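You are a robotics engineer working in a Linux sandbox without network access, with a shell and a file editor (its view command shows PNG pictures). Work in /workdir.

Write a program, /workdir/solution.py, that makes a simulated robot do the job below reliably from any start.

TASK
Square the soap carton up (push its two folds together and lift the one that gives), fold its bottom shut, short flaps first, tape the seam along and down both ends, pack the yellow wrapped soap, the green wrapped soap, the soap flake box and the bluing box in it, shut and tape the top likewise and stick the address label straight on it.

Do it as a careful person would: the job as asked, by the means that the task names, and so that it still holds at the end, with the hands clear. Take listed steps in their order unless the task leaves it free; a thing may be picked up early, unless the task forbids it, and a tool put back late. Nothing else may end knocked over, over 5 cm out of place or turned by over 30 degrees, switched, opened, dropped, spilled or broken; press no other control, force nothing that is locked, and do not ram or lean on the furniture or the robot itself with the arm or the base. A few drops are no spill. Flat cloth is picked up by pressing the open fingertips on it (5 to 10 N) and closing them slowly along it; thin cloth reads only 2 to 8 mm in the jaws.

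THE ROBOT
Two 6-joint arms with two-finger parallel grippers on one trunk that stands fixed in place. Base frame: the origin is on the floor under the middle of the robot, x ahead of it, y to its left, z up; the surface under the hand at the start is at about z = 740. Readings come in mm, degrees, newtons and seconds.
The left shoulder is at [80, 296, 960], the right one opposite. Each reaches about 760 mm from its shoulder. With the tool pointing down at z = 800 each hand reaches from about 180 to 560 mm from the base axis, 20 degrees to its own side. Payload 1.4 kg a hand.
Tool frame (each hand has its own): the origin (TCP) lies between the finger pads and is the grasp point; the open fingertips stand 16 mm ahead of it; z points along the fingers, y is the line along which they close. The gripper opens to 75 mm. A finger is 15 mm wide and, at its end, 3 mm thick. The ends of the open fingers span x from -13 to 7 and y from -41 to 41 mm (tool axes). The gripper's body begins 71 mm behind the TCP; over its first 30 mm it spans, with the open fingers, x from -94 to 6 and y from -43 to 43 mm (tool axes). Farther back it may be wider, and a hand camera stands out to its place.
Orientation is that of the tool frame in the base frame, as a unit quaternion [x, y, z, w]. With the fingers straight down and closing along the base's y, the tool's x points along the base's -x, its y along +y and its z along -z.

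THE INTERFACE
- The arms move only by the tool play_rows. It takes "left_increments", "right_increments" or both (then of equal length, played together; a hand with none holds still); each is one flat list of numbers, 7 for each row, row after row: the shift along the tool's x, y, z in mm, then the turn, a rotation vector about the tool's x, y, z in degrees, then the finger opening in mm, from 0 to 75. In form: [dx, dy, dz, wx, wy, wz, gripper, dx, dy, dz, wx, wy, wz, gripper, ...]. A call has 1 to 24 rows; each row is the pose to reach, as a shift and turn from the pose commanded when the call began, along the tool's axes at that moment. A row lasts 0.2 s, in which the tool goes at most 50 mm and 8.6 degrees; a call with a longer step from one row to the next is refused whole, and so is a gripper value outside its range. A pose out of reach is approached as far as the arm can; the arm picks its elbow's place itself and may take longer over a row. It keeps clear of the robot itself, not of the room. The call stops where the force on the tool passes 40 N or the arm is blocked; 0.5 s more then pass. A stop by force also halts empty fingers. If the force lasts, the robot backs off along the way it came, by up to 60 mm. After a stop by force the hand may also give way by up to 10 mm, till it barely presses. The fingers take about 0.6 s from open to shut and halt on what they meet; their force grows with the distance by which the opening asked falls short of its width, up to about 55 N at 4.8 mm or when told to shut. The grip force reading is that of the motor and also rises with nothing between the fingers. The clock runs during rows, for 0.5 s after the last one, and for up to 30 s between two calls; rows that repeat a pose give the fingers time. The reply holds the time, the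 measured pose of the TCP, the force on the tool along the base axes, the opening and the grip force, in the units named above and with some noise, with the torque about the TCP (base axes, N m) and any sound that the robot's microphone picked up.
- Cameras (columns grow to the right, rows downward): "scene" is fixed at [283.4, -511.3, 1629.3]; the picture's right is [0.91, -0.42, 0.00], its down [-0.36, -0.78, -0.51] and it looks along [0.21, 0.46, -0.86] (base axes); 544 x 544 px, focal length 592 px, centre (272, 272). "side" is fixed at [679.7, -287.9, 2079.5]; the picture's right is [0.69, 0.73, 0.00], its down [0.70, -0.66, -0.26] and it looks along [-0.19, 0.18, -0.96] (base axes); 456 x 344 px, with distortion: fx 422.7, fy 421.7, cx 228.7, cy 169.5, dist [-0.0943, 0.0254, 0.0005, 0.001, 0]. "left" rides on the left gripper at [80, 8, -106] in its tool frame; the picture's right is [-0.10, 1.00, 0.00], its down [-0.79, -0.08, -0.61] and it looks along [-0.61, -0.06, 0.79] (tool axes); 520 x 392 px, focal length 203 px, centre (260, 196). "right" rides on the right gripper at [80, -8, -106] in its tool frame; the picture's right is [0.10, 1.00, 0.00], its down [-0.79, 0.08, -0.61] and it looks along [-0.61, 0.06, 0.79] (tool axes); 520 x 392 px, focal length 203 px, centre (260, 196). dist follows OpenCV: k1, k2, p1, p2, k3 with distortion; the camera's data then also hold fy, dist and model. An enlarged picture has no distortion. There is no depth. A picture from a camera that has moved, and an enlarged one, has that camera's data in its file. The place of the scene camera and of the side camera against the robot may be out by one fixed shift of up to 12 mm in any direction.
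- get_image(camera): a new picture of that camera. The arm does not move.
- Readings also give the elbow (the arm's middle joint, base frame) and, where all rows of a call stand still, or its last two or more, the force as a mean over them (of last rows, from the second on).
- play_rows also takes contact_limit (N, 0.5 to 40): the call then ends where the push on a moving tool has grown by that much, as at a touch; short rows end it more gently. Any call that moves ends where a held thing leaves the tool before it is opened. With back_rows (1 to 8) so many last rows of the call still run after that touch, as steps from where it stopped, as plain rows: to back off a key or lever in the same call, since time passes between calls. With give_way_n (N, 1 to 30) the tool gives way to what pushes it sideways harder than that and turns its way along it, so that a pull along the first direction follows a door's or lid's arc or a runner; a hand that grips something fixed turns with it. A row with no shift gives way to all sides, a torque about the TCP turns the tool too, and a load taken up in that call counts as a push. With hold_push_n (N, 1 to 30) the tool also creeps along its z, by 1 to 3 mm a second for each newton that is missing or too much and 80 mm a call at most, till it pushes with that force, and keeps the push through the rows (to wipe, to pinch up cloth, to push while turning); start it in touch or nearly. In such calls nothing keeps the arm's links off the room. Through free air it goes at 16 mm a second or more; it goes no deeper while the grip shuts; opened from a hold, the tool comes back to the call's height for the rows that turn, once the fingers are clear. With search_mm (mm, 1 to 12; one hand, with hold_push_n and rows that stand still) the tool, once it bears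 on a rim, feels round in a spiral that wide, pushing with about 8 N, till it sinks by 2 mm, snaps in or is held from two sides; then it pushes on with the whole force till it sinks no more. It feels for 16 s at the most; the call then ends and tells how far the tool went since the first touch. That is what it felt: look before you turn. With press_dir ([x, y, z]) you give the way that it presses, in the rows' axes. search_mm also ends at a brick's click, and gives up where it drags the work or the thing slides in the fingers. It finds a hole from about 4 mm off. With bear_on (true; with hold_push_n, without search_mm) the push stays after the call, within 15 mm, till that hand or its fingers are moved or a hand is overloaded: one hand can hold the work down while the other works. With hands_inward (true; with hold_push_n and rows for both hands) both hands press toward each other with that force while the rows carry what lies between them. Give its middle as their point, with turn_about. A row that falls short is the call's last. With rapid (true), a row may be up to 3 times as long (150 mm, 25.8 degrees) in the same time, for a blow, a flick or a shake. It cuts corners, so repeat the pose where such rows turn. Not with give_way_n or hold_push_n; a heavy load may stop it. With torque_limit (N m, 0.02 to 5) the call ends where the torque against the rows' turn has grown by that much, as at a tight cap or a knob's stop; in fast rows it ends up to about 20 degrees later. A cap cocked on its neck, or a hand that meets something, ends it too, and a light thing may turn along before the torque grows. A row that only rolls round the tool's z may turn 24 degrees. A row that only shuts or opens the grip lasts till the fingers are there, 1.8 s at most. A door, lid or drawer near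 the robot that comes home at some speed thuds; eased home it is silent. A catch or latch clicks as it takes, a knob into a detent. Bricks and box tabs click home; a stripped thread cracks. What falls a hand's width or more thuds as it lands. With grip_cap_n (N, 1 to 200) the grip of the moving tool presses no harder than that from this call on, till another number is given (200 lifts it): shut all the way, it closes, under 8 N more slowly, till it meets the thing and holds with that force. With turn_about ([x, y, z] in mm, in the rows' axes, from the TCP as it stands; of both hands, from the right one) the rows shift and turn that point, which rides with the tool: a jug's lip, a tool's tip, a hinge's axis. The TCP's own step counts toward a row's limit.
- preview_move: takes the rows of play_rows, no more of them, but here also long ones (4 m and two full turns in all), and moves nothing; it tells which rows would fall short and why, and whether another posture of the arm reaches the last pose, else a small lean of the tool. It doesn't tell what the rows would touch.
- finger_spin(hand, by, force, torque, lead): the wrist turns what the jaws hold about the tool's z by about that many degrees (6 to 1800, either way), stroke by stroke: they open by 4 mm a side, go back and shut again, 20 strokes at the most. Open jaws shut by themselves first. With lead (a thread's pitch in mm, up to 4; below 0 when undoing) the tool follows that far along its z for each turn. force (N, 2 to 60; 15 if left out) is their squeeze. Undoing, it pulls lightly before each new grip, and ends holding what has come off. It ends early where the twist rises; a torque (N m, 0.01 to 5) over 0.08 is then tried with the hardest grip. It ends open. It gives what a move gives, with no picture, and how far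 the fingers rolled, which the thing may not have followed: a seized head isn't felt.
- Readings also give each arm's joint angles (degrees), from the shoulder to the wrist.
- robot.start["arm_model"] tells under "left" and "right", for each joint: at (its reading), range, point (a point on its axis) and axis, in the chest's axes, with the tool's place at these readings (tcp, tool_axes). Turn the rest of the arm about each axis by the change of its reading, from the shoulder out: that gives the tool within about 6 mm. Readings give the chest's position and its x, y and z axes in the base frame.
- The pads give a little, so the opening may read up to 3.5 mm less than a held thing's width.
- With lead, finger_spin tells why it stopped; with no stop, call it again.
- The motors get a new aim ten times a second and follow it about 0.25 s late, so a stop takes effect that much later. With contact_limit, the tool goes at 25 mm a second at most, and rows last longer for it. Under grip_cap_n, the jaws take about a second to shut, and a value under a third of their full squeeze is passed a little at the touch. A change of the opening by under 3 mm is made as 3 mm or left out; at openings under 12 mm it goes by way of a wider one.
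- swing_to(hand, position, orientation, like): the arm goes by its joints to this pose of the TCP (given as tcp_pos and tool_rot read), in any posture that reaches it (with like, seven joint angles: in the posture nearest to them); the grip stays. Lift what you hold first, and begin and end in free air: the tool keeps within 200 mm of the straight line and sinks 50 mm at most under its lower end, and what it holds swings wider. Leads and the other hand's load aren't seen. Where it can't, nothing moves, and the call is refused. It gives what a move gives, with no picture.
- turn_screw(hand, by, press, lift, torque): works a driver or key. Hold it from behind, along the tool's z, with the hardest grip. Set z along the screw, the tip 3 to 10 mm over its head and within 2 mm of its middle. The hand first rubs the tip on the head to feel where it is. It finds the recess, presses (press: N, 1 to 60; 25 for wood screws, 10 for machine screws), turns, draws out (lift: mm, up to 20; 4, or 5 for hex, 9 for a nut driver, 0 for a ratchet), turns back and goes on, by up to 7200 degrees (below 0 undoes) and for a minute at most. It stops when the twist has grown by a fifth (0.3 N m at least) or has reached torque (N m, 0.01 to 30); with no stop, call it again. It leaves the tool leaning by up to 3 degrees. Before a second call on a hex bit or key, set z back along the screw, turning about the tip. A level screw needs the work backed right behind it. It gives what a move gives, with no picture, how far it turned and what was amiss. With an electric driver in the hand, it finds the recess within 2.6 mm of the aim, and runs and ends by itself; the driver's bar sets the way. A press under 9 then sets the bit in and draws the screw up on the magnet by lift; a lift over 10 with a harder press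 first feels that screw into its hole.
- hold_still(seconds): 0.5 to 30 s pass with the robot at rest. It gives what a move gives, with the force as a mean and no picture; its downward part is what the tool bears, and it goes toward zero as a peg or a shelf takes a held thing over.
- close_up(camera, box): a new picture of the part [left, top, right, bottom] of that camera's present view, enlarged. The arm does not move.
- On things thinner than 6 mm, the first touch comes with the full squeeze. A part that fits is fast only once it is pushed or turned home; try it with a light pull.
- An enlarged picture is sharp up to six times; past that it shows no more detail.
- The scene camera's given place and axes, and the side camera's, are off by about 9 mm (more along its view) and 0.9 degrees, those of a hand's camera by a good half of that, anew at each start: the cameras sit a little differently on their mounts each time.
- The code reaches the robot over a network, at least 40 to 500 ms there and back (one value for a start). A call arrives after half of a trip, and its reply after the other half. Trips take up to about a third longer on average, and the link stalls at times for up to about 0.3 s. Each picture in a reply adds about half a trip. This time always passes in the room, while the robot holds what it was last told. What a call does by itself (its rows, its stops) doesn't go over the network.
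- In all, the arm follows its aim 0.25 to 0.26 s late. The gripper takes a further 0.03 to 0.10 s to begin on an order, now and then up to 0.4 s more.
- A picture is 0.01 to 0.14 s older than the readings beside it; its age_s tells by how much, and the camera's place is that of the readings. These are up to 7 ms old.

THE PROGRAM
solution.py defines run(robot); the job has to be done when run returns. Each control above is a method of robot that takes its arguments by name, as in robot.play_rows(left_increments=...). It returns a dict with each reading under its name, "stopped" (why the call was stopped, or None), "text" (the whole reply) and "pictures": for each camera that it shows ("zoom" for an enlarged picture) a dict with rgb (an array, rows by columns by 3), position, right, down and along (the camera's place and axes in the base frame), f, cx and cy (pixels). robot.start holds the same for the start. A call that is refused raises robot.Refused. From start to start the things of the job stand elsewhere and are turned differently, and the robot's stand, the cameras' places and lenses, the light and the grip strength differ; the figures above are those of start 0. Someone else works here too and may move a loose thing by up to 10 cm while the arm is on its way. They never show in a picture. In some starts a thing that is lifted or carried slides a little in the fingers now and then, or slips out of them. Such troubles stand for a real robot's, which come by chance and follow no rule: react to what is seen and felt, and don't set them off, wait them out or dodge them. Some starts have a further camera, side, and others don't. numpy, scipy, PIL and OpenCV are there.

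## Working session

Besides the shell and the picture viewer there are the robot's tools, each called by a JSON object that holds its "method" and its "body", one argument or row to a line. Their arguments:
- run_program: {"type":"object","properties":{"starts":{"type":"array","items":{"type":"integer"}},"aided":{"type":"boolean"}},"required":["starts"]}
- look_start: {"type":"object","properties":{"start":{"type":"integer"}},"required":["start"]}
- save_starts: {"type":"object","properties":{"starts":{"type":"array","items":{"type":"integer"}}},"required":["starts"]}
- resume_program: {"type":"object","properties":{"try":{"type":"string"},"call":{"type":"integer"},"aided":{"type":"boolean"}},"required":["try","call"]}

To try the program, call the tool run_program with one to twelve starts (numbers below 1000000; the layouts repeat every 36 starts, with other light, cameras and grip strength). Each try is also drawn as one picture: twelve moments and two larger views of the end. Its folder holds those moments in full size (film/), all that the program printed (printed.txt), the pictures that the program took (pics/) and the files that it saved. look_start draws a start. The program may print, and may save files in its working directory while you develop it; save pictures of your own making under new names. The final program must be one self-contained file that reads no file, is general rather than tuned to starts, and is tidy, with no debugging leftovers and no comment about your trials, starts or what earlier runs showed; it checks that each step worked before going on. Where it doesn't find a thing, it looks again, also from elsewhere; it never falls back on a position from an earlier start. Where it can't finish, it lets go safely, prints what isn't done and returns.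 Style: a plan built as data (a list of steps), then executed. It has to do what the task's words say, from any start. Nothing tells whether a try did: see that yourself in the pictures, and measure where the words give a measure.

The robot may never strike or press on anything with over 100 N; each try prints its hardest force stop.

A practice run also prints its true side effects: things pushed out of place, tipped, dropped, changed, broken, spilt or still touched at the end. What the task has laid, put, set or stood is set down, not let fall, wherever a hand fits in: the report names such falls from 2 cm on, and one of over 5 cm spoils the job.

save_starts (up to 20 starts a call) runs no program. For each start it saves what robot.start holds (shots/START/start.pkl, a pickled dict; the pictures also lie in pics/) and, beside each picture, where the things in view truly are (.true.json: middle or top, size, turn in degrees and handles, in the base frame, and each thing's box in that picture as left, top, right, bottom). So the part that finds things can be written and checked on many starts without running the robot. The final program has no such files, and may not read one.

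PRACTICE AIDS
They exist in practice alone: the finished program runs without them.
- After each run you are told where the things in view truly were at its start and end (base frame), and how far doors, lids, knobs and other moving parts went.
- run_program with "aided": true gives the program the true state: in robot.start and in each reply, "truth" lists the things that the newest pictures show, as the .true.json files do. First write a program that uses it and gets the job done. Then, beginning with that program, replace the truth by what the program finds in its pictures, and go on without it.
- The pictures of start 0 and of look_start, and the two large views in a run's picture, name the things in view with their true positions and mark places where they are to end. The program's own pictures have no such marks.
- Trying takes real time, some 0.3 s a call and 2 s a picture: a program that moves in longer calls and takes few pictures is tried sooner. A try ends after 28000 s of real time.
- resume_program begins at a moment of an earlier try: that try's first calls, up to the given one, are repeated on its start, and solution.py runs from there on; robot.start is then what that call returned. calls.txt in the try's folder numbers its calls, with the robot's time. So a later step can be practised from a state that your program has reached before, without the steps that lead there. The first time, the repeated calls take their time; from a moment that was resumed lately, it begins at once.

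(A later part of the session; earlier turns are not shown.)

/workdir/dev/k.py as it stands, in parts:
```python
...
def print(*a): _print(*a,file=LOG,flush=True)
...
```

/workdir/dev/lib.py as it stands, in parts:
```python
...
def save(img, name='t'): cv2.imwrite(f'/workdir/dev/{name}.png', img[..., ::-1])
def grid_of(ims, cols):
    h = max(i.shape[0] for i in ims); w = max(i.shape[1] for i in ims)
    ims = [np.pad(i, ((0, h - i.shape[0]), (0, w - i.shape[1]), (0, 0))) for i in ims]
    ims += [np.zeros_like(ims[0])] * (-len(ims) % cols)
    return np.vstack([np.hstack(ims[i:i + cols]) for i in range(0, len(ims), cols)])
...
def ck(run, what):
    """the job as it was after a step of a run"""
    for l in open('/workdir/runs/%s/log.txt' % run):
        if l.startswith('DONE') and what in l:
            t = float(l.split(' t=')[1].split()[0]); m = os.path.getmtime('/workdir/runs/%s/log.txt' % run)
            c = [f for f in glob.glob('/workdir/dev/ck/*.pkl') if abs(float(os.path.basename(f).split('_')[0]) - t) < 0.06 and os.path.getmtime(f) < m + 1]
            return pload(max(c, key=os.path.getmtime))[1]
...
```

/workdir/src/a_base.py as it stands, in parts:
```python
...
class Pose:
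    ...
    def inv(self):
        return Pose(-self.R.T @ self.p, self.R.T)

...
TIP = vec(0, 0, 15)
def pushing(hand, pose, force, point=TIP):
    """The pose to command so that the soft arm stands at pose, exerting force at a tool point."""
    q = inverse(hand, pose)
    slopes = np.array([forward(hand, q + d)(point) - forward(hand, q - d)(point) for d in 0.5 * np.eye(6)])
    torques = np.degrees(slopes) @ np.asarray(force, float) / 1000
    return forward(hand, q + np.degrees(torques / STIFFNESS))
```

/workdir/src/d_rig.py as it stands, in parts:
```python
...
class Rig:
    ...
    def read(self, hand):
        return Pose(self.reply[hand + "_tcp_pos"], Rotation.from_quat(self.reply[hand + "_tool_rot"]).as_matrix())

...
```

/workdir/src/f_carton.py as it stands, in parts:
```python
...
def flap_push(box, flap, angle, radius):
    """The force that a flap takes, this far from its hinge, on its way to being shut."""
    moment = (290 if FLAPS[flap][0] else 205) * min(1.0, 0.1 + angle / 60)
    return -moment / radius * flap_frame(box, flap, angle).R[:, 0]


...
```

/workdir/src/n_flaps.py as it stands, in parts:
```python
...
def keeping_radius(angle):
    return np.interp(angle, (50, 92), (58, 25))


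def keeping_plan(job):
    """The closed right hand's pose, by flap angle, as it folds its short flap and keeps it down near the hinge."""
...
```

```bash
cd /workdir; cat src/n_flaps.py src/f_carton.py
```

```text
# ---------------------------------------------------------------- folding the flaps

def creasing_plan(job, hand):
    """An open hand's pose, by flap angle, as one finger folds its short flap in and the other stays outside."""
    side = -SIDE[hand]

    def pose(x, angle, gap=0.0):
        toward, left, spin = blend(x[:9], angle, (0, 70, 131))
        box, radius = job.carton.squared(), np.interp(angle, (0, 90), (66, 58))
        return on_flap(box, hand, angle, radius, x[9], leaning(box, toward, side * left, spin), gap, 75, -side)

    def stances(x):
        box = job.carton.squared()
        return [Stance({hand: pose(x, angle, gap)}, carton_blocks(box, {"far": 0, "near": 0, hand: angle}, solid=False), {hand: 75})
                for angle, gap in ((0, 20), (0, 0), (35, 0), (70, 0), (100, 0), (131, 0))]

    x, left = tune(stances, (0, 25, 0, 0, 15, 0, 0, 0, 0, -35), (15, 15, 20, 12, 12, 12, 8, 3, 3, 10), job.obstacles("carton"))
    log('  crease', hand, x, round(left, 1))  # DEV
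    return functools.partial(pose, x)


def keeping_radius(angle):
    return np.interp(angle, (50, 92), (58, 25))


def keeping_plan(job):
    """The closed right hand's pose, by flap angle, as it folds its short flap and keeps it down near the hinge."""
    def pose(x, angle, gap=0.0):
        box = job.carton.pose
        return on_flap(box, "right", angle, keeping_radius(angle), x[6], leaning(box, *blend(x[:6], angle, (0, 92))), gap)

    def stances(x):
        return [Stance({"right": pose(x, angle, gap)}, carton_blocks(job.carton.pose, {"far": far, "near": near, "right": angle}))
                for angle, gap, far, near in ((0, 20, 0, 0), (0, 0, 0, 0), (92, 0, 43, 30), (92, 0, 72, 0))]

    x, left = tune(stances, (-10, -12, -90, 0, -22, -90, -14), (12, 4, 10, 10, 4, 10, 8), job.obstacles("carton"))
    log('  keep', x, round(left, 1))  # DEV
    return functools.partial(pose, x)


def fold_short_flaps(job):
    """Each flap is pinched against its wall, so that it stays down; over the goods, the right one is held down instead."""
    rig, creasing = job.rig, ["left"] if job.packed else list(HANDS)

    def plan():
        poses = {h: creasing_plan(job, h) if h in creasing else keeping_plan(job) for h in HANDS}
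        return {h: poses[h](0, 20) for h in HANDS}, poses

    poses = approach(job, plan, {h: 75 * (h in creasing) for h in HANDS})
    box = job.carton.squared()

    def push(hand, angle):
        if hand in creasing:
            return pushing(hand, poses[hand](angle), flap_push(box, hand, angle, 60), vec(0, SIDE[hand] * 39, 14))
        firmly, angle = np.interp(angle, (80, 110), (1, 1.25)), min(angle, 92)
        return pushing(hand, poses[hand](angle), firmly * flap_push(box, hand, angle, keeping_radius(angle)))

    rig.follow({h: [push(h, angle) for angle in np.linspace(0, 131, 14)] for h in HANDS}, step=20, rest=1)
    dev_note(job, '131')  # DEV
    rig.follow({h: [poses[h](131)] for h in creasing}, dict.fromkeys(creasing, 0), rest=6, may_stop=True)
    rig.wait(3)
    dev_note(job, 'pinched')  # DEV
    rig.follow({h: [poses[h](131)] for h in creasing}, dict.fromkeys(creasing, 75), rest=2, may_stop=True)
    rig.follow({h: [poses[h](angle) for angle in (115, 100, 85, 70)] + [poses[h](70).backed(70)] for h in creasing}, step=25)
    job.keeping = None if len(creasing) == 2 else poses["right"](90)
    job.carton = Carton(box, 90, {**job.carton.upper, "left": 95.0, "right": 92.0}, job.carton.lower)
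    stand_back(job, creasing)
    see_carton(job, *HANDS, reach=24, swing=8)
    if min(job.carton.upper[h] for h in HANDS) < 80:
        raise Trouble("a short flap has sprung back")


def flap_grip(box, flap, angle, x):
    """The left hand on the left end of a long flap."""
    tilt, radius, along = x
    frame, side = flap_frame(box, flap, angle), box.R[:, 1]
    return Pose(frame((0, 0, radius)) + along * side, tool_axes(-side * cos(tilt) - frame.R[:, 2] * sin(tilt), -frame.R[:, 2]))


def fold_long_flap(job, flap):
    """The left hand rolls it most of the way down and lets it spring back to about half."""
    rig = job.rig

    def plan():
        box, start = job.carton.pose, job.carton.upper[flap]
        others = carton_blocks(box, {f: angle for f, angle in job.carton.upper.items() if f != flap})

        def stances(x):
            return [Stance({"left": flap_grip(box, flap, angle, x).backed(back)}, others, {"left": opening})
                    for angle, back, opening in ((start, 50, 30), (start, 0, 30), (35, 0, 4), (72, 0, 4), (45, 60, 25))]

        x, left = tune(stances, (20, 62, 96), (15, 3, 2), job.obstacles("carton"))
        log('  grip', flap, x, round(left, 1))  # DEV
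        return {"left": flap_grip(box, flap, start, x).backed(50)}, x

    x = approach(job, plan, {"left": 32}, flap)
    box, start = job.carton.pose, job.carton.upper[flap]
    rig.go("left", flap_grip(box, flap, start, x), step=15, rest=1)
    rig.settle("left", flap_grip(box, flap, start, x), tries=1)
    rig.set_grip("left", 0)
    if not 1 < rig.opening("left") < 6:
        raise Trouble(f"the fingers missed the {flap} flap")

    def wound(angle, twist=3.0):
        pose = pushing("left", flap_grip(box, flap, angle, x), -3.5 * UP)
        return Pose(pose.p, turn(-twist * flap_frame(box, flap, 0).R[:, 1]) @ pose.R)

    rig.go("left", wound(start, 0), *[wound(angle) for angle in np.linspace(start + 7, max(start + 7, 32), 5)], step=15, rest=1)
    dev_note(job, '35')  # DEV
    if job.keeping and flap == "near":
        rig.go("right", job.keeping, job.keeping.backed(110), step=20)
        job.keeping = None
    rig.go("left", *[wound(angle) for angle in np.linspace(40, 72, 5)], step=15, rest=2)
    rig.wait(3)
    dev_note(job, '72')  # DEV
    rig.go("left", flap_grip(box, flap, 60, x), flap_grip(box, flap, 45, x), step=15, spin=8)
    rig.set_grip("left", 25, rest=2, may_stop=True)
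    rig.go("left", flap_grip(box, flap, 45, x).backed(75), step=20)
    job.carton.upper[flap] = 42.0
    see_carton(job, flap)
    if job.carton.upper[flap] < 30:
        raise Trouble(f"the {flap} flap has sprung back")


def straddle(box, x, height):
    """The open left hand across the seam, a fingertip over each long flap."""
    axes = leaning(box, 0, x[1], -90)
    return Pose(box((0, x[0], LONG_HINGE + BOARD / 2 + height)) - axes @ vec(-5, 0, 15), axes)


def press_flaps_shut(job):
    """Presses both long flaps flat with the left hand and keeps them so; gives that hand's pose."""
    rig = job.rig

    def plan():
        box = job.carton.pose

        def stances(x):
            return [Stance({"left": straddle(box, x, 85)}, openings={"left": 75}),
                    Stance({"left": straddle(box, x, 0)}, carton_blocks(box, SHUT), {"left": 55})]

        x = tune(stances, (80, 38), (5, 10), job.obstacles("carton"))[0]
        return {"left": straddle(box, x, 90)}, x

    x = approach(job, plan, {"left": 75})
    box = job.carton.pose
    rig.go("left", straddle(box, x, 55), pushing("left", straddle(box, x, 30), -4 * UP), step=15, rest=1)
    rig.go("left", pushing("left", straddle(box, x, 0), -12 * UP), grip=55, step=10, rest=3)
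    st(rig, 'pressed')  # DEV
    if box.inv()(rig.pose("left")((-5, 0, 15)))[2] > LONG_HINGE + 14:
        raise Trouble("the long flaps do not go down")
    job.carton.upper, job.pressing = dict(SHUT), True
    see_carton(job)
    return straddle(box, x, 0)

# ---------------------------------------------------------------- the carton

BOARD, FLAP = 3.5, 86.0
HALF_LENGTH, HALF_WIDTH, SHORT_HINGE, LONG_HINGE = 121.75, 86.75, 47.0, 50.5
FLAPS = {"left": (0, 1), "right": (0, -1), "far": (1, 0), "near": (-1, 0)}


def flap_frame(box, flap, angle):
    """Frame on the hinge of an upper flap: x out of its outer face, z up the flap. box is the frame
    of the standing carton: in the middle of its walls, y along the seam to the left, z up."""
    x, y = FLAPS[flap]
    return box @ Pose((x * HALF_WIDTH, y * HALF_LENGTH, LONG_HINGE if x else SHORT_HINGE),
                      rz(heading((x, y))) @ ry(-angle))


def carton_blocks(box, angles, solid=True):
    """The standing carton as blocks: its walls down to the table, and the upper flaps at these angles."""
    depth = box.p[2] - TABLE
    blocks = [Block(flap_frame(box, f, a) @ Pose((0, 0, FLAP / 2)), (BOARD, 233 if FLAPS[f][0] else 163, FLAP))
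              for f, a in angles.items()]
    if solid:
        return blocks + [Block(box @ Pose((0, 0, (SHORT_HINGE - depth) / 2)), (177, 247, SHORT_HINGE + depth))]
    return blocks + [Block(flap_frame(box, f, 0) @ Pose((0, 0, -(depth + 50) / 2)),
                           (BOARD, 247 if FLAPS[f][0] else 177, depth + 50)) for f in FLAPS]


def fingertip(axes, normal, opening=0.0, side=0):
    """The point of a fingertip, in the tool frame, that meets a face with this outward normal."""
    return vec(0.5, side * (opening / 2 + 1), 13.5) - vec(6.5, 1.5, 2.5) * np.tanh(3 * axes.T @ normal)


def touching(axes, point, normal, gap=0.0, opening=0.0, side=0):
    return Pose(point + gap * normal - axes @ fingertip(axes, normal, opening, side), axes)


def on_flap(box, flap, angle, radius, along, axes, gap=0.0, opening=0.0, side=0):
    """The hand with a fingertip on the outer face of a flap; along counts toward the box's x or y."""
    frame = flap_frame(box, flap, angle)
    point = frame((BOARD / 2, 0, radius)) + along * box.R[:, 1 if FLAPS[flap][0] else 0]
    return touching(axes, point, frame.R[:, 0], gap, opening, side)


def flap_push(box, flap, angle, radius):
    """The force that a flap takes, this far from its hinge, on its way to being shut."""
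    moment = (290 if FLAPS[flap][0] else 205) * min(1.0, 0.1 + angle / 60)
    return -moment / radius * flap_frame(box, flap, angle).R[:, 0]


def blend(x, at, knots):
    """Numbers between rows of x, which hold at the knots."""
    return np.array([np.interp(at, knots, column) for column in np.reshape(x, (len(knots), -1)).T])
```

```bash
cd /workdir; dev/lg 063 0 | tail -70; cat dev/dbg.py
```

```text
 v0626_thing m=0.82 sr [301 79.8 759 ] moved 3 0.8 wrapped soap err [0.2 -0.4 0 ] 0.3 tilt 0
 put l t=653 p [330.7 325.1 997.7] err [0.9 1.5 1.4] [0.6 -0.3 0 ] F [0.8 0.1 -1.1] op 65.9 room 12
 put r t=653 p [455.4 -169.8 773.2] err [-5.6 -2.1 0.3] [-0.5 0.7 -0.3] F [-3.9 -1.4 2.5] op 43.7 room 42
 v0658_thing m=0.67 sr [460.7 -176.6 766 ] moved 1 1.9 wrapped soap err [-0.4 -2.1 0 ] 0.1 tilt 4
DONE 10 pack the yellow wrapped soap call 290 t=662.0 real 733 cpu 156
--- 11 pack the green wrapped soap
 v0666_thing m=0.92 sl [260.2 227.2 759 ] moved 2 0.0 wrapped soap err [-0.2 -0.5 0 ] 0.4 tilt 0
 put l t=693 p [309.7 82.5 765.1] err [-3.3 0.4 2.8] [0.2 0.7 -0.2] F [-2.4 0.5 5.9] op 43.7 room 29
 put r t=693 p [456.2 -174.6 975.2] err [1.7 -3.9 0.4] [-0.2 -0.4 -0.6] F [0.4 -0.5 -0.7] op 52.9 room 18
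 v0698_carton m=0.25 slr [416.5 -175.5 792.2] 32.7 moved 4 0.9 err [0.4 -1.9 0.2] -0.6 TRUE [416.1 -173.6 792 ] yaw 33.3 top [0 0 100] walls 88.2 {'bt': 1, 'fb': 90, 'ft': 1, 'lb': 99}
 v0710_thing m=0.83 sr [302.5 78.2 759 ] moved 1 0.0 wrapped soap err [0.7 -0.9 0 ] 0.5 tilt 0
STOP ['stopped in row 4 (right hand): the held thing left the tool; the commanded pose is now the measured one']
TROUBLE pack the green wrapped soap stopped: stopped in row 4 (right hand): the held thing left the tool; the commanded pose is now the measured one [('pack', 1620), ('pick', 1536), ('go', 627), ('follow', 609)
 l t=725 p [330.2 323.1 996.7] err [0.5 -0.5 0.4] [-0.2 -0.1 0.2] F [-1 -0.8 -1.9] op 65.9 room 12
 r t=725 p [312.6 85.4 821.2] err [0 0 0] [0 0 0] F [-0.5 0 -1.2] op 32.6 room 49
 v0735_carton m=0.22 slr [416.5 -177.8 792.2] 34.4 moved 2 1.8 err [0.7 -4 0.2] 1.2 TRUE [415.8 -173.7 792 ] yaw 33.3 top [0 0 100] walls 88.2 {'bb': 90, 'bt': 1, 'ft': 1, 'rb': 90}
 v0735_carton m=0.22 slr [415.8 -177 792.2] 34.2 moved 1 0.3 err [-0.1 -3.3 0.2] 0.9 TRUE [415.8 -173.7 792 ] yaw 33.3 top [0 0 100] walls 88.2 {'bb': 90, 'bt': 1, 'ft': 1, 'rb': 90}
 v0754_thing m=0.76 sr [306.8 82.8 759 ] moved 6 0.1 wrapped soap err [1 -1.4 0 ] 0.6 tilt 0
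 put l t=779 p [328.6 324.5 989.9] err [-1.2 0.9 -6.4] [0.5 1.1 -0.4] F [-0.2 -0.2 0.5] op 65.9 room 12
 put r t=779 p [405.7 -223.5 770.7] err [-3.2 -0.5 1.1] [0.1 0.1 0 ] F [-0.7 1 4.5] op 43.7 room 41
 v0785_thing m=0.79 sr [397 -216.5 766 ] moved 4 0.8 wrapped soap err [-0.5 -4.5 0 ] 0.4 tilt 3
DONE 11 pack the green wrapped soap call 353 t=788.3 real 855 cpu 177
--- 12 pack the soap flake box
 v0793_thing m=0.76 sl [333.2 409 759 ] moved 2 0.0 soap flake box err [-0.6 2.6 0 ] -0.5 tilt 0
 put l t=818 p [307.6 83.4 765.4] err [-4.6 4.1 3.8] [0.6 0.4 -0.4] F [-1.9 2 9.7] op 51.1 room 28
 put r t=818 p [407.6 -222.6 972.3] err [1.3 0.3 0.7] [0 -0.1 -0.1] F [0 -0.3 -0.8] op 52.9 room 2
 v0823_carton m=0.22 slr [415 -174 792.2] 32.3 moved 3 1.9 err [-1.1 -0.4 0.2] -1.0 TRUE [416.1 -173.6 792 ] yaw 33.3 top [0 0 100] walls 88.2 {'bb': 90, 'bt': 1, 'lb': 99}
 v0834_thing m=0.75 sr [301 79.8 759 ] moved 3 0.0 soap flake box err [1.2 -0.4 0 ] -0.5 tilt 0
 put l t=864 p [331.1 325.6 992.1] err [1.4 2 -4.2] [0.8 0.3 -0 ] F [0.2 -0.6 -0.6] op 74.0 room 12
 put r t=864 p [453.4 -161.7 825.8] err [2.8 0.2 14.6] [0.1 -1.3 -0.2] F [-3.5 -0.2 8.4] op 50.7 room 39
 v0869_thing m=0.65 sr [457.7 -172.9 804 ] moved 3 0.7 soap flake box err [-0.4 -2.5 0 ] 0.5 tilt 4
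DONE 12 pack the soap flake box call 396 t=872.4 real 936 cpu 187
--- 13 pack the bluing box
 v0878_thing m=0.96 sl [457 273 756] moved 1 1.0 bluing box err [-0.1 -0.5 0 ] -0.4 tilt 0
 put l t=913 p [306.6 83.9 766.6] err [-5.6 2.4 4.2] [0.3 0.8 -0.2] F [-1.8 -1.1 10.2] op 45.9 room 32
 put r t=913 p [448.9 -166.5 976 ] err [1.2 -2.9 0.8] [-0.2 -0.2 -0.4] F [1.5 0.3 -0.6] op 60.7 room 21
 v0917_carton m=0.25 slr [416.5 -177.8 792.2] 33.2 moved 4 0.9 err [0.4 -4.1 0.2] -0.1 TRUE [416.1 -173.6 792 ] yaw 33.3 top [0 0 100] walls 88.2 {'bt': 1, 'fb': 90, 'lb': 98}
 v0928_thing m=0.75 sr [302.5 81.2 756 ] moved 4 0.0 bluing box err [0.7 -0.9 0 ] -0.5 tilt 0
 put l t=952 p [331.3 323.5 992.6] err [1.6 -0.1 -3.7] [0.4 0.4 -0.2] F [1.4 0.2 -0.2] op 67.7 room 12
 put r t=952 p [405.5 -222.9 806.6] err [-1.4 -0 0.8] [-0.1 0.3 -0.1] F [-1.4 0.4 4.2] op 45.9 room 36
 v0957_thing m=0.66 sr [397.8 -218.5 801 ] moved 4 2.1 bluing box err [0.4 -6.5 0 ] 0.8 tilt 3
DONE 13 pack the bluing box call 438 t=960.5 real 1030 cpu 197
--- 14 fold the top's short flaps
 crease left [0 25 0 0 15 0 5.4 -0.8 0.2 -37.3] 0.4
 keep [-10 -12 -90 -6.2 -26 -77.1 -9.7] 0.9
 v0965_carton m=0.23 slr [415.8 -176.2 792.2] 34.1 moved 2 0.9 err [-0.4 -2.6 0.2] 0.8 TRUE [416.1 -173.6 792 ] yaw 33.3 top [0 0 100] walls 88.2 {'bt': 1, 'lb': 98, 'rb': 90}
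 131 l t=973 p [311.7 -92.3 814.6] err [2.5 -9.6 8.2] [-2.7 -1.3 -0.3] F [-2.1 2.8 2.7] op 74.7 room 15
 131 r t=973 p [473.8 -286.9 829.3] err [7 -5.8 9.3] [0 -1.9 -0.9] F [-2.5 -0.7 2 ] op 0.0 room 11
 131 TRUE [409.8 -164.2 792 ] yaw 34.0 top [0 0 100] walls 88.2 {'bb': 90, 'bt': 1, 'lb': 98, 'lt': 137, 'rb': 90, 'rt': 1}
 pinched l t=980 p [314.2 -96.9 817 ] err [-7.4 5.8 -2 ] [1.5 1.2 -0.1] F [-4 5.6 0.8] op 8.9 room 18
 pinched r t=980 p [478.6 -290.8 825.4] err [11.9 -9.7 5.5] [-1.4 -3.2 -0.6] F [-0.8 -1 2.9] op 0.0 room 11
 pinched TRUE [411.9 -171.4 793 ] yaw 32.5 top [1 -1 100] walls 88.2 {'bb': 90, 'bt': 1, 'lb': 98, 'lt': 172, 'rb': 90, 'rt': 1}
 v0991_carton m=0.24 slr [412 -171.2 792.2] 33.4 moved 6 0.6 {'left': 102, 'right': 0} err [0.4 -0.5 0.2] 1.0 TRUE [411.6 -170.8 792 ] yaw 32.5 top [0 0 100] walls 88.2 {'bb': 90, 'bt': 1, 'fb': 90, 'rb': 90, '
TROUBLE fold the top's short flaps a short flap has sprung back [('fold_short_flaps', 2022)]
 l t=992 p [343.7 65.9 1076.7] err [-1.3 0.9 -8.3] [0.4 0.9 -0.2] F [0.5 -1.6 1 ] op 74.7 room 26
 r t=992 p [477.7 -290.7 824.5] err [11 -9.7 4.5] [-1.3 -3 -0.6] F [-0.5 -1.1 1.6] op 0.0 room 11
 v1004_carton m=0.25 slr [411.2 -172.8 792.2] 33.7 moved 2 0.3 err [-0.4 -2 0.2] 1.3 TRUE [411.6 -170.8 792 ] yaw 32.5 top [0 0 100] walls 88.2 {'bb': 90, 'bt': 1, 'lt': 103, 'rb': 90, 'rt': 1}
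 crease left [0 25 0 0 15 0 5.4 -0.8 0.2 -37.3] 0.4
 keep [-10 -12 -90 -5.5 -26.1 -77.6 -10.5] 1.0
 v1015_carton m=0.23 slr [413.5 -171.2 792.2] 34.0 moved 3 0.3 err [1.9 -0.4 0.2] 1.6 TRUE [411.6 -170.9 792 ] yaw 32.5 top [0 0 100] walls 88.2 {'bt': 1, 'lb': 98, 'lt': 103, 'rb': 90, 'rt': 1}
 131 l t=1023 p [318.7 -100.2 820.9] err [11.9 -22.6 14.4] [-5.7 -3.1 0 ] F [-0.2 0 4.9] op 74.4 room 16
 131 r t=1023 p [465.4 -276.1 821.6] err [1.1 0.2 1.4] [0.1 -0 0.2] F [-4.2 1.3 0.7] op 0.0 room 11
 131 TRUE [389.6 -139.1 792 ] yaw 30.7 top [0 0 100] walls 88.2 {'bb': 90, 'bt': 1, 'lb': 98, 'lt': 164, 'rb': 90, 'rt': 2}
 pinched l t=1030 p [319.1 -103.7 822.3] err [-0.2 -6.1 3.2] [-1.4 -0.4 -0.2] F [0.8 -0.9 0.6] op 0.0 room 20
 pinched r t=1030 p [465.7 -276.4 821.5] err [1.4 -0.1 1.4] [0.1 -0.1 0.1] F [-3.9 1.4 0.2] op 0.0 room 11
 pinched TRUE [389.6 -139.1 792 ] yaw 30.7 top [0 0 100] walls 88.2 {'bb': 90, 'lb': 98, 'lt': 126, 'rb': 90, 'rt': 2}
 v1042_carton m=0.24 slr [382.8 -135.2 792.2] 30.3 moved 47 3.7 {'left': 103, 'right': 2} err [-1.4 -3.1 0.2] 0.4 TRUE [384.2 -132.1 792 ] yaw 29.9 top [0 0 100] walls 88.2 {'bb': 90, 'fb': 90, 'rb': 90, 'rt': 
TROUBLE fold the top's short flaps a short flap has sprung back [('fold_short_flaps', 2022)]
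 l t=1042 p [343.9 64.8 1077.2] err [-1.1 -0.2 -7.8] [0.6 0.7 -0.3] F [2 -2.2 2.1] op 75.1 room 25
 r t=1042 p [465.8 -277.3 821.2] err [1.5 -1 1.1] [0.1 -0.1 0.1] F [-4.2 1.3 0.3] op 0.0 room 11

# ---- dev helpers
import pickle, time, os, glob, traceback
np.set_printoptions(linewidth=200, suppress=True, precision=1)
LOG = open('log.txt', 'w')
T0 = time.time()
class DEV: now = 0; mine = Pose(); truth = {}; last = 99; stop_on_trouble = 2; troubles = 0; n = 0; notes = True; calls = 0
def log(*a): print(*a, file=LOG, flush=True)
def st(rig, tag=''):
    for h in HANDS:
        P = rig.pose(h); Aim = rig.aim[h]
        log(' ', tag, h[0], 't=%.0f' % rig.reply['time_s'], 'p', P.p, 'err', P.p - Aim.p, turn_of(P.R @ Aim.R.T), 'F', np.array(rig.reply[h + '_ft_force']), 'op', rig.opening(h), 'room %.0f' % rig.room(h, Aim))
def dump(name, x): pickle.dump(x, open(name, 'wb'))
def plain(v): return dict(rgb=v.rgb, camera=v.camera, f=v.f, centre=v.centre, told=(v.told.p, v.told.R), pose=(v.pose.p, v.pose.R), free=v.free, cast=v.cast, joints=getattr(v, 'joints', None))
def unplain(d):
    v = View.__new__(View); v.cast = np.zeros(3); v.__dict__.update(d); v.told = Pose(*d['told']); v.pose = Pose(*d['pose']); return v
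class Spy:
    def __init__(self, robot):
        self._robot = robot; self.start = robot.start; self.Refused = robot.Refused; self.note(robot.start)
    def note(self, r):
        DEV.now = r.get('time_s', DEV.now)
        if not r.get('pictures'): return
        T = r.get('truth') or []
        if isinstance(T, dict): T = T.get('things', T)
        for t in T:
            name = t['name'].replace('soap carton ', '')
            key = (name, tuple(np.round(np.array(t['centre']) / 25))) if name == 'wrapped soap' else (name,)
            DEV.truth[key] = dict(t, name=name, t=DEV.now)
    def __getattr__(self, name):
        def call(**k):
            r = getattr(self._robot, name)(**k); self.note(r); DEV.calls += 1
            return r
        return call
def fresh(age=6.0):
    D = {}
    for t in sorted(DEV.truth.values(), key=lambda t: -t['t']):
        if t['t'] > DEV.now - age:
            t = dict(t); name = t['name']
            if 'centre' in t: t['centre'] = DEV.mine(t['centre'])
            if 'axis' in t: t['axis'] = DEV.mine.R @ t['axis']
            if 'yaw' in t: t['yaw'] = t['yaw'] + heading(DEV.mine.R[:, 0])
            while name in D: name += "'"
            D[name] = t
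    return D
def wall_angle(D):
    a = [t['now'] if 'back' not in k else 180 - t['now'] for k, t in D.items() if k.endswith('wall')]
    return a[0] if a else None
def box_of(D):
    us = [-np.array(t['axis']) for k, t in D.items() if k.endswith('wall')]
    sg = {'front bottom flap': 1, 'front top flap': -1, 'back bottom flap': -1, 'back top flap': 1}
    vs = [s * np.array(D[k]['axis']) for k, s in sg.items() if k in D]
    if not us or not vs: return None
    u = unit(np.mean(us, 0)); v = unit(np.mean(vs, 0)); v = unit(v - u * (u @ v)); R = np.column_stack([u, v, np.cross(u, v)])
    a = wall_angle(D); d = R @ vec(0, -cos(a), sin(a)); n = R @ vec(0, sin(a), cos(a)); w = R[:, 2]
    offs = {'soap carton': -85 * d - 1.75 * w, 'back wall': 85 * d + 1.75 * w, 'left wall': 120 * v + 1.75 * n, 'right wall': -120 * v - 1.75 * n}
    return Pose(np.mean([np.array(D[k]['centre']) - o for k, o in offs.items() if k in D], 0), R)
def carton_truth(D=None):
    D = D or fresh(); K = box_of(D)
    fl = {''.join(w[0] for w in k.split()[:2]): round(t['now']) for k, t in sorted(D.items()) if 'flap' in k and "'" not in k and abs(t['now']) > 1}
    if K is None: return None, 'no truth %s' % fl if fl else ''
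    return K, 'TRUE %s yaw %.1f top %s walls %s %s' % (K.p, heading(K.R[:, 1]) - 90, np.round(K.R[:, 0] * 100).astype(int), wall_angle(D), fl)
def overlay(v, model, pose, size, out=300):
    m = np.array(model.marks); m = m[~hidden(pose.inv()(v.pose.p), m[:, :3], model.blocks)]
    c = v.project(pose(m[:, :3].mean(0))) if len(m) else v.centre; r = size / 2 * v.f / np.linalg.norm(pose.p - v.pose.p); k = out / 2 / r
    im = cv2.warpAffine(v.rgb, np.array([[k, 0, out / 2 - k * c[0]], [0, k, out / 2 - k * c[1]]]), (out, out), flags=cv2.INTER_CUBIC)
    for u, x in zip((v.project(pose(m[:, :3])) - c) * k + out / 2, m):
        if abs(u).max() < 2000: cv2.circle(im, tuple(int(round(a)) for a in u), 1, (0, 255, 255) if x[6] < 0 else (255, 255, 255) if x[7] > 0 else (0, 0, 0), -1)
    return im
def keep(job, kind, views, model, pose, size, **more):
    DEV.n += 1; name = 'v%04d_%s' % (job.rig.reply['time_s'], kind)
    if views:
        cv2.imwrite(name + '.png', np.hstack([overlay(v, model, pose, size) for v in views[:3]])[..., ::-1])
        pdump(name + '.pkl', dict(views=[plain(v) for v in views], pose=pose, truth=fresh(), obstacles=job.obstacles('carton')[len(job.clutter):], **more))
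    return name
def nearest(D, names, p):
    c = [t for t in D.values() if t['name'] in names]
    return min(c, key=lambda t: np.linalg.norm(t['centre'] - p)) if c else None
GOOD_NAMES = ('wrapped soap', 'soap flake box', 'bluing box')
def dev_survey(job, views):
    D = fresh(999); pairs = []
    for p, names in [(g.pose.p, GOOD_NAMES) for g in job.goods.values()] + [(job.feeder.p, ('address label',)), (job.gun((-141.5, 50.5, 0)), ('red tape gun',)), (job.carton.front().p, ('soap carton',))]:
        t = nearest(D, names, p)
        if t and np.linalg.norm((t['centre'] - p)[:2]) < 25: pairs.append((t['centre'][:2], p[:2]))
    log('  table', job.table.near, job.table.left, 'carton', job.carton.front().p, '%.1f' % heading(job.carton.front().R[:, 0]), 'gun', job.gun.p, '%.0f' % heading(job.gun.R[:, 0]), 'label', job.feeder.p, {k[:5]: g.pose.p[:2].round().tolist() for k, g in job.goods.items()})
    if len(pairs) > 2:
        a, b = map(np.array, zip(*pairs)); ca, cb = a.mean(0), b.mean(0); A, B = a - ca, b - cb
        ang = math.degrees(math.atan2((A[:, 0] * B[:, 1] - A[:, 1] * B[:, 0]).sum(), (A * B).sum()))
        DEV.mine = Pose(np.r_[cb, 0] - rz(ang) @ np.r_[ca, 0], rz(ang))
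        log('  frame', DEV.mine.p, '%.2f' % ang, 'resid', np.linalg.norm(DEV.mine(np.c_[a, 0 * a[:, 0]])[:, :2] - b, axis=1))
def dev_carton(job, views, seen, match, flaps):
    name = keep(job, 'carton', views, seen.model(), seen.pose, 480, before=job.carton, seen=seen, flaps=flaps)
    K, text = carton_truth(); yaw = heading(seen.pose.R[:, 1]) - 90
    err = 'err %s %.1f' % (seen.pose.p - K.p, wrap(yaw - heading(K.R[:, 1]) + 90)) if K else ''
    log('  %s m=%.2f' % (name, match), ''.join(v.camera[0] for v in views), seen.pose.p, '%.1f' % yaw, 'moved %.0f %.1f' % job.carton.pose.gap(seen.pose), 'wall %.0f' % seen.wall if seen.lies() else '', {f: int(seen.upper[f]) for f in flaps} or '', err, text)
def dev_thing(job, views, model, guess, pose, match):
    size = 2.2 * np.linalg.norm(model.marks[:, :3], axis=1).max() + 40
    name = keep(job, 'thing', views, model, pose, size, guess=guess, marks=model.marks, blocks=model.blocks, spacing=model.spacing, carton=job.carton); D = fresh(); err = ''
    if size > 350: P, names, yaw0 = pose @ Pose(-ROLL) @ Pose((-141.5, 50.5, 0)), ('red tape gun',), 0
    elif size > 220: P, names, yaw0 = pose, ('address label',), 90
    else: P, names, yaw0 = pose, GOOD_NAMES, 0
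    t = nearest(D, names, P.p)
    if t: err = '%s err %s %.1f tilt %s' % (t['name'], P.p - t['centre'], wrap(heading(P.R[:, 0]) - t['yaw'] - yaw0, 180), t.get('tilt'))
    log('  %s m=%.2f' % (name, match), ''.join(v.camera[0] for v in views), pose.p, 'moved %.0f %.1f' % guess.gap(pose), err)
def dev_shot(job, size=520):
    if DEV.notes and job.carton: job.rig.look_at(job.carton.pose.p, size, ('scene',)); return True
def dev_note(job, tag):
    st(job.rig, tag)
    if dev_shot(job): log('   ', tag, carton_truth(fresh(0.5))[1])
def dev_gun(job, tag):
    rig = job.rig; box = job.carton.pose; G = box.inv() @ rig.pose('right') @ job.holding['right'][1].inv()
    text = ''
    if tag in ('ready', 'mid', 'bottom', 'cut') and dev_shot(job, 600):
        t = fresh(0.5).get('red tape gun'); text = carton_truth(fresh(0.5))[1]
        if t: text = 'gun err %s ' % (G((-141.5, 50.5, 0)) - box.inv()(t['centre'])) + text
    log('  gun', tag, 't=%.0f' % rig.reply['time_s'], G.p - (0, 0, 52.25), 'op', rig.opening('right'), ''.join(w[0] for w in rig.heard), text.split(' top ')[0])
class _P(pickle.Pickler):
    def persistent_id(self, o):
        if isinstance(o, type) and globals().get(o.__name__) is o and o.__name__ not in ('Rotation',): return ('c', o.__name__)
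        if o is self.robot: return ('r',)
class _U(pickle.Unpickler):
    def persistent_load(self, pid): return globals()[pid[1]] if pid[0] == 'c' else self.robot
def pdump(name, x, robot=_P):
    with open(name, 'wb') as f:
        p = _P(f, 4); p.robot = robot; p.dump(x)
def pload(name, robot=0):
    u = _U(open(name, 'rb')); u.robot = robot; return u.load()
def dev_done(job, number, what):
    rig = job.rig; rig.wait(0.5); r = rig.reply
    pdump('/workdir/dev/ck/%.2f_%d_%d.pkl' % (r['time_s'], r['left_tcp_pos'][0], r['right_tcp_pos'][0]), (what, job, DEV.mine, DEV.calls), rig.robot)
    log('DONE', number, what, 'call', DEV.calls, 't=%.1f real %.0f cpu %.0f' % (r['time_s'], time.time() - T0, time.process_time()))
def dev_start(job):
    robot = Spy(job.rig.robot); job.rig.robot = robot; r = robot.start; DEV.now = r['time_s']
    if r['time_s'] < 1: return job, 0
    def far(f):
        t, a, b = map(float, os.path.basename(f)[:-4].split('_'))
        return 5 * abs(t - r['time_s']) + abs(a - r['left_tcp_pos'][0]) + abs(b - r['right_tcp_pos'][0]) - os.path.getmtime(f) * 1e-9
    f = min(glob.glob('/workdir/dev/ck/*.pkl'), key=far); what, old, DEV.mine, DEV.calls = pload(f, robot); log('RESTORED', what, f)
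    job.__dict__.update(old.__dict__); job.rig.reply = r
    return job, [p[0] for p in PLAN].index(what) + 1
def dev_step(job, number, first, what):
    if first <= number <= DEV.last: log('---', number, what); return True
class Enough(BaseException): pass
def dev_trouble(job, what, trouble):
    log('TROUBLE', what, trouble, [(f.name, f.lineno) for f in traceback.extract_tb(trouble.__traceback__)][1:]); st(job.rig)
    try: dev_shot(job, 800)
    except Exception: pass
    DEV.troubles += 1
    if DEV.troubles >= DEV.stop_on_trouble: raise Enough()
_Rig_init = Rig.__init__
def _init(self, robot):
    if 'scene' not in robot.start.get('pictures', {}): robot = type('R', (), dict(start=dict(robot.start, pictures={'scene': dict(rgb=np.zeros((8, 8, 3), np.uint8), f=1, cx=1, cy=1, position=(0, 0, 0), right=(1, 0, 0), down=(0, 1, 0), along=(0, 0, 1))}), real=robot))
    _Rig_init(self, robot); self.robot = getattr(robot, 'real', robot) if isinstance(robot, type) else robot
Rig.__init__ = _init
_run = run
def run(robot):
    try: _run(robot)
    except Enough: print('dev: stopped')
    except Exception: log(traceback.format_exc()); raise
```

```bash
cd /workdir; cat src/e_plan.py; grep -n "def pushing" -A16 src/a_base.py; grep -n "def leaning" -A8 src/*.py; cat dev/lib.py
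```

```text
# ---------------------------------------------------------------- choosing postures

class Stance:
    """Poses of one or both hands at one moment, with the work that their tips may touch."""

    def __init__(self, poses, work=(), openings=None, held=()):
        self.poses, self.work, self.openings, self.held, self.others = poses, list(work), openings or {}, held, []


COMFORT = vec(10, 10, 14, 10, 10, 12)


def strain(stance, obstacles):
    """How far joints and clearances fall short of what is comfortable; all zero if they don't."""
    parts, bodies = [], []
    for hand, pose in stance.poses.items():
        q, opening = inverse(hand, pose), stance.openings.get(hand, 0)
        parts.append(1.5 * (COMFORT - np.minimum(q - SAFE_RANGE[:, 0], SAFE_RANGE[:, 1] - q)))
        bodies.append(hand_balls(hand, pose, opening, q))
        behind_tips = np.linalg.norm(gripper_balls(opening)[:, [0, 2]] - (0, 15), axis=1)
        wanted = np.r_[np.clip(0.2 * behind_tips - 3, -3, 12), np.full(9, 15)]
        parts.append(wanted - clearances(bodies[-1], stance.work + [TABLE_TOP]))
        parts.append(14 - clearances(bodies[-1], obstacles + stance.others + ROBOT))
    if len(stance.held):
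        parts.append(10 - clearances(stance.held, obstacles + ROBOT))
        bodies[-1] = np.vstack([bodies[-1], stance.held])
    if len(bodies) == 2:
        parts.append(25 - balls_apart(*bodies))
    return np.maximum(np.concatenate(parts), 0)


def worst(stances, obstacles):
    return max(strain(stance, obstacles).max() for stance in stances)


def minimise(residuals, x, rounds=14, longest=1.5):
    """Damped Gauss-Newton steps on the sum of squares; gives the numbers and their residuals."""
    now, damping = residuals(x), 1.0
    for _ in range(rounds):
        slopes = np.array([residuals(x + d) - now for d in 0.02 * np.eye(len(x))]).T / 0.02
        for _ in range(5):
            step = np.linalg.solve(slopes.T @ slopes + damping * np.eye(len(x)), -slopes.T @ now)
            step *= min(1.0, longest / (np.abs(step).max() + 1e-9))
            after = residuals(x + step)
            if after @ after < now @ now:
                break
            damping, longest = 5 * damping, 0.6 * np.abs(step).max()
        else:
            break
        gain, x, now, damping = now @ now - after @ after, x + step, after, damping / 3
        if gain < 0.3 + 0.01 * (now @ now):
            break
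    return x, now


def tune(stances_of, usual, leeway, obstacles=(), starts=()):
    """The numbers near the usual ones for which all stances are comfortable, and the worst strain left."""
    usual, leeway, best = np.array(usual, float), np.array(leeway, float), None

    def residuals(x):
        return np.concatenate([2 * x] + [strain(s, list(obstacles)) for s in stances_of(usual + leeway * x)])

    for first in (usual, *starts):
        x, left = minimise(residuals, (np.array(first) - usual) / leeway)
        if best is None or left @ left < best[0]:
            best = left @ left, usual + leeway * x, left[len(x):].max()
        if best[2] < 3:
            break
    return best[1:]


def leaning(frame, toward, left, spin):
    """Fingers down in a frame, the hand spun about them and then leant along its x and y."""
    return frame.R @ turn((-left, toward, 0)) @ rz(spin) @ DOWN


# ---------------------------------------------------------------- ways through free air

class Space:
    """Tells which joint angles of one arm keep clear of blocks and of the other arm."""

    def __init__(self, rig, hand, blocks, other, opening, held):
        self.hand, self.blocks, self.other = hand, list(blocks) + ROBOT + [TABLE_TOP], other
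        self.opening, self.held = opening, held
        self.low, self.high = (SAFE_RANGE + rig.offsets[hand][:, None] + (2, -2)).T
        self.ends = []

    def balls(self, q):
        pose = forward(self.hand, q)
        return np.vstack([hand_balls(self.hand, pose, self.opening, q), placed(pose, self.held)])

    def room(self, q):
        balls = self.balls(q)
        return min(clearances(balls, self.blocks).min(), balls_apart(balls, self.other).min() - 8)

    def free(self, q):
        """Well clear, or near an end of the way and no closer to things than that end is."""
        return self.room(q) >= min([22] + [room - 1.5 + 0.7 * np.abs(q - end).max() for end, room in self.ends])

    def open_between(self, a, b):
        count = int(np.abs((b - a) * JOINT_REACH).sum() / 14) + 2
        return all(self.free(a + (b - a) * share) for share in (0.5 + 0.618 * np.arange(count)) % 1)

    def way(self, start, goal):
        """Joint angles from start to goal, by way of as few and as near postures as can be found."""
        self.ends = [(q, self.room(q)) for q in (start, goal)]
        if self.open_between(start, goal):
            return [start, goal]
        random = np.random.default_rng(0)
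        trees = [[start]], [[goal]]
        for k in range(1500):
            mine, theirs = trees[k % 2], trees[1 - k % 2]
            stem = mine[random.integers(len(mine))]
            spread = random.choice([4, 10, 20]) * vec(0.7, 0.7, 0.7, 1.2, 1.2, 1.5)
            share = random.choice([0, 0.3, 0.5])
            q = np.clip(stem[-1] + share * (theirs[0][0] - stem[-1]) + random.normal(0, spread), self.low, self.high)
            if self.free(q) and self.open_between(stem[-1], q):
                mine.append(stem + [q])
                for branch in sorted(theirs, key=lambda b: np.abs(b[-1] - q).sum())[:2]:
                    if self.open_between(q, branch[-1]):
                        return self.shortened((mine[-1] + branch[::-1])[::1 - 2 * (k % 2)])
        raise Trouble(f"no free way for the {self.hand} hand")

    def shortened(self, way):
        for _ in range(3):
            for i in range(len(way) - 2, 0, -1):
                if self.open_between(way[i - 1], way[i + 1]):
                    del way[i]
                    continue
                nearer = 0.6 * way[i] + 0.2 * (way[i - 1] + way[i + 1])
                if self.free(nearer) and all(self.open_between(nearer, way[j]) for j in (i - 1, i + 1)):
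                    way[i] = nearer
        return way


JOINT_REACH = vec(6, 6, 5, 4, 3, 2)


def row_joints(hand, way, step):
    """Joint angles along a way, one row of motion apart."""
    rows = [way[0]]
    for a, b in zip(way, way[1:]):
        count = int(np.abs(b - a).max() / 0.8) + 1
        fine = [a + (b - a) * (i + 1) / count for i in range(count)]
        for q in fine[:-1]:
            far, turned = forward(hand, rows[-1]).gap(forward(hand, q))
            if far > 0.8 * step or turned > step / 7:
                rows.append(q)
        rows.append(b)
    return rows


def travel(rig, goals, blocks, grips=None, step=44.0, rest=0):
    """Takes one or both hands through free air to their goals, together where that is safe."""
    grips = grips or {}
    for hand in rig.unsure & set(goals):
        rig.resync(hand)
    at = {h: inverse(h, rig.pose(h) if h not in goals else rig.aim[h]) for h in HANDS}
    spaces = {h: Space(rig, h, blocks, None, max(rig.grip[h], grips.get(h, 0)), rig.held[h]) for h in HANDS}
    ends = {h: inverse(h, goal) for h, goal in goals.items()}
    order = sorted(goals, key=lambda h: -balls_apart(spaces[h].balls(ends[h]), spaces[OTHER[h]].balls(at[OTHER[h]])).min())
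    rows = {}
    for hand in order:
        if rig.room(hand, goals[hand]) < -2:
            raise Trouble(f"out of reach for the {hand} hand")
        spaces[hand].other = spaces[OTHER[hand]].balls(at[OTHER[hand]])
        rows[hand] = row_joints(hand, spaces[hand].way(at[hand], ends[hand]), step)
        at[hand] = ends[hand]
    if len(order) == 2:
        first, second = order
        for wait in range(0, len(rows[first]) + 3, 3):
            later = rows[second][:1] * wait + rows[second]
            pairs = [(rows[first][min(k, len(rows[first]) - 1)], q) for k, q in enumerate(later + later[-1:] * len(rows[first]))]
            if all(balls_apart(spaces[first].balls(a), spaces[second].balls(b)).min() > 25 for a, b in pairs):
                break
        rows[second] = later
    rig.follow({h: [forward(h, q) for q in rows[h][1:]] for h in rows}, grips, step=49, spin=8.4, rest=rest)
165:def pushing(hand, pose, force, point=TIP):
166-    """The pose to command so that the soft arm stands at pose, exerting force at a tool point."""
167-    q = inverse(hand, pose)
168-    slopes = np.array([forward(hand, q + d)(point) - forward(hand, q - d)(point) for d in 0.5 * np.eye(6)])
169-    torques = np.degrees(slopes) @ np.asarray(force, float) / 1000
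170-    return forward(hand, q + np.degrees(torques / STIFFNESS))
src/e_plan.py:73:def leaning(frame, toward, left, spin):
src/e_plan.py-74-    """Fingers down in a frame, the hand spun about them and then leant along its x and y."""
src/e_plan.py-75-    return frame.R @ turn((-left, toward, 0)) @ rz(spin) @ DOWN
src/e_plan.py-76-
src/e_plan.py-77-
src/e_plan.py-78-# ---------------------------------------------------------------- ways through free air
src/e_plan.py-79-
src/e_plan.py-80-class Space:
src/e_plan.py-81-    """Tells which joint angles of one arm keep clear of blocks and of the other arm."""
import glob, os
os.chdir('/workdir/dev')
for f in sorted(glob.glob('/workdir/src/[a-y]_*.py')) + ['/workdir/dev/dbg.py']:
    exec(compile(open(f).read(), f, 'exec'))
os.chdir('/workdir')
def log(*a): print(*a, flush=True)
def save(img, name='t'): cv2.imwrite(f'/workdir/dev/{name}.png', img[..., ::-1])
def grid_of(ims, cols):
    h = max(i.shape[0] for i in ims); w = max(i.shape[1] for i in ims)
    ims = [np.pad(i, ((0, h - i.shape[0]), (0, w - i.shape[1]), (0, 0))) for i in ims]
    ims += [np.zeros_like(ims[0])] * (-len(ims) % cols)
    return np.vstack([np.hstack(ims[i:i + cols]) for i in range(0, len(ims), cols)])
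def why(stances,obstacles=[]):
    for i,s in enumerate(stances):
        for h,p in s.poses.items():
            q=inverse(h,p); B=hand_balls(h,p,s.openings.get(h,0),q)
            c=clearances(B,s.work+[TABLE_TOP]); d=clearances(B,list(obstacles)+s.others+ROBOT); n=len(FINGER_BALLS)*2
            print('   ',i,h[0],np.round(q).astype(int),'finger %.0f body %.0f(%d) obst %.0f(%d)'%(c[20:n].min(),c[n:].min(),c[n:].argmin(),d.min(),d.argmin()-n),'strain %.1f'%strain(s,list(obstacles)).max())
def ck(run, what):
    """the job as it was after a step of a run"""
    for l in open('/workdir/runs/%s/log.txt' % run):
        if l.startswith('DONE') and what in l:
            t = float(l.split(' t=')[1].split()[0]); m = os.path.getmtime('/workdir/runs/%s/log.txt' % run)
            c = [f for f in glob.glob('/workdir/dev/ck/*.pkl') if abs(float(os.path.basename(f).split('_')[0]) - t) < 0.06 and os.path.getmtime(f) < m + 1]
            return pload(max(c, key=os.path.getmtime))[1]
def pics_of(run):
    import json
    for f in sorted(glob.glob('/workdir/runs/%s/pics/*.png' % run)):
        d = json.load(open(f[:-4] + '.json')); d['rgb'] = cv2.imread(f)[..., ::-1].copy(); yield os.path.basename(f)[:-4], d
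def survey_views(run, count=13):
    """calibrated views of a run's survey, from its pictures alone"""
    R = type('R', (), {})(); R.start = pickle.load(open('/workdir/shots/0/start.pkl', 'rb')); rig = Rig(R); V = []; last = {}
    for name, d in list(pics_of(run)):
        cam = name.split('_')[1]
        if name.startswith('000') or len(V) >= count: continue
        v = View(d, cam)
        if cam in HANDS: v.joints = inverse(cam, v.told @ rig.nominal_mounts[cam].inv())
        V.append(v)
    k = -1
    for v in V:
        if v.camera == 'left': k += 1
        kk = k + 1 if v.camera == 'scene' else k
        v.mask_out(np.vstack([np.vstack([hand_balls(h, forward(h, SURVEY[h][kk]), 75, vec(*SURVEY[h][kk])), placed(arm_frames(h, vec(*SURVEY[h][kk]))[0], UPPER_BALLS)]) for h in HANDS]))
    c = calibrate(V, rig.nominal_mounts); W = level_grid(np.arange(330, 640, 10.), np.arange(-450, 250, 10.), TABLE)
    for cam in CAMERAS:
        cast = np.median(np.vstack([chroma(v.sample(v.rgb, W))[v.sees(W)] for v in V if v.camera == cam]), 0) - WOOD
        for v in V:
            if v.camera == cam: v.cast = cast
    return V, c
def plot(job, extra=(), k=0.6):
    """top view: x up, y to the left"""
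    im = np.full((int(800 * k), int(1300 * k), 3), 255, np.uint8)
    px = lambda P: np.round(np.c_[(500 - P[:, 1]) * k, (900 - P[:, 0]) * k]).astype(np.int32)
    def blk(b, c, t=1): cv2.polylines(im, [cv2.convexHull(px(b.corners()))], True, c, t)
    T = job.table; cv2.polylines(im, [px(np.array([(T.near, -800), (T.near, T.left), (900, T.left)]))], False, (120, 80, 0), 2)
    for b in (job.zone or []): blk(b, (170, 220, 170))
    for b in job.clutter + ROBOT: blk(b, (150, 150, 150))
    for n, bs in job.things().items():
        for b in bs: blk(b, {'y': (200, 200, 0), 'g': (0, 150, 0), 's': (255, 100, 200), 'b': (0, 0, 255), 'c': (150, 90, 30), 'f': (0, 0, 0)}[n[0]] if n != 'gun' else (255, 0, 0), 2 if n != 'carton' else 1)
    for b in extra: blk(b, (0, 200, 200))
    return im
```

```bash
cd /workdir; ls runs/063_start0 | head -80; ls runs/063_start0/pics | tail -20; sed -n '436,470p' runs/063_start0/calls.txt | cut -c1-170
```

```text
calls.txt
film
film.png
log.txt
pics
printed.txt
solution.py
survey.pkl
v0066_thing.pkl
v0066_thing.png
v0100_carton.pkl
v0100_carton.png
v0112_carton.pkl
v0112_carton.png
v0118_carton.pkl
v0118_carton.png
v0161_carton.pkl
v0161_carton.png
v0179_carton.pkl
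v0179_carton.png
v0221_carton.pkl
v0221_carton.png
v0240_carton.pkl
v0240_carton.png
v0271_carton.pkl
v0271_carton.png
v0280_carton.pkl
v0280_carton.png
v0305_carton.pkl
v0305_carton.png
v0314_carton.pkl
v0314_carton.png
v0339_carton.pkl
v0339_carton.png
v0347_thing.pkl
v0347_thing.png
v0367_thing.pkl
v0367_thing.png
v0375_carton.pkl
v0375_carton.png
v0384_carton.pkl
v0384_carton.png
v0394_thing.pkl
v0394_thing.png
v0490_carton.pkl
v0490_carton.png
v0490_tape.pkl
v0490_tape.png
v0506_carton.pkl
v0506_carton.png
v0547_carton.pkl
v0547_carton.png
v0561_carton.pkl
v0561_carton.png
v0584_thing.pkl
v0584_thing.png
v0612_carton.pkl
v0612_carton.png
v0626_thing.pkl
v0626_thing.png
v0658_thing.pkl
v0658_thing.png
v0666_thing.pkl
v0666_thing.png
v0698_carton.pkl
v0698_carton.png
v0710_thing.pkl
v0710_thing.png
v0735_carton.pkl
v0735_carton.png
v0754_thing.pkl
v0754_thing.png
v0785_thing.pkl
v0785_thing.png
v0793_thing.pkl
v0793_thing.png
v0823_carton.pkl
v0823_carton.png
v0834_thing.pkl
v0834_thing.png
511_zoom.json
511_zoom.png
514_zoom.json
514_zoom.png
515_left.json
515_left.png
516_right.json
516_right.png
518_zoom.json
518_zoom.png
521_zoom.json
521_zoom.png
526_zoom.json
526_zoom.png
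527_zoom.json
527_zoom.png
528_right.json
528_right.png
529_scene.json
529_scene.png
436 957.7 s close_up
437 958.2 s close_up
438 960.5 s hold_still
439 965.4 s play_rows
440 965.7 s close_up
441 966.4 s get_image
442 966.9 s get_image
443 972.9 s play_rows
444 973.2 s close_up
445 975.7 s play_rows
446 979.6 s hold_still
447 979.9 s close_up
448 981.9 s play_rows
449 984.2 s play_rows
450 990.2 s play_rows
451 991.5 s play_rows
452 991.8 s close_up
453 992.4 s close_up
454 992.9 s get_image
455 995.6 s get_image
456 996.9 s play_rows
457 998.0 s play_rows
458 999.8 s play_rows
459 1004.1 s play_rows
460 1004.5 s close_up
461 1005.1 s close_up
462 1005.7 s close_up
463 1014.5 s play_rows
464 1015.6 s play_rows
465 1016.0 s close_up
466 1016.5 s get_image
467 1017.1 s get_image
468 1023.1 s play_rows
469 1023.5 s close_up
470 1026.0 s play_rows
```

```bash
cd /workdir; export OMP_NUM_THREADS=1 OPENBLAS_NUM_THREADS=1; cat > dev/t1.py <<'EOF'
exec(open('/workdir/dev/lib.py').read())
ims=[cv2.imread('runs/063_start0/pics/%s.png'%n)[...,::-1] for n in ('440_zoom','442_right','444_zoom','447_zoom') if os.path.exists('runs/063_start0/pics/%s.png'%n)]
print(len(ims), [i.shape for i in ims])
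save(grid_of(ims,2))
job=ck('063_start0','pack the bluing')
box=job.carton.pose
pose=keeping_plan(job)
for a in np.linspace(0,131,14):
    firmly, ang = np.interp(a, (80, 110), (1, 1.25)), min(a, 92)
    P=pose(ang); C=pushing('right',P,firmly*flap_push(box,'right',ang,keeping_radius(ang)))
    print(round(a), box.inv()(P(TIP)), box.inv()(C(TIP)), box.inv().R@P.R[:,2]*100, box.inv().R@C.R[:,2]*100)
EOF
python3 dev/t1.py; ls runs/063_start0/pics | grep -E "^4[34]" | grep png | tr '\n' ' '
```

```text
0 []
441_zoom.png 442_zoom.png 445_zoom.png 446_zoom.png Traceback (most recent call last):
  File "/workdir/dev/t1.py", line 4, in <module>
    save(grid_of(ims,2))
         ~~~~~~~^^^^^^^
  File "<string>", line 9, in grid_of
ValueError: max() iterable argument is empty
```

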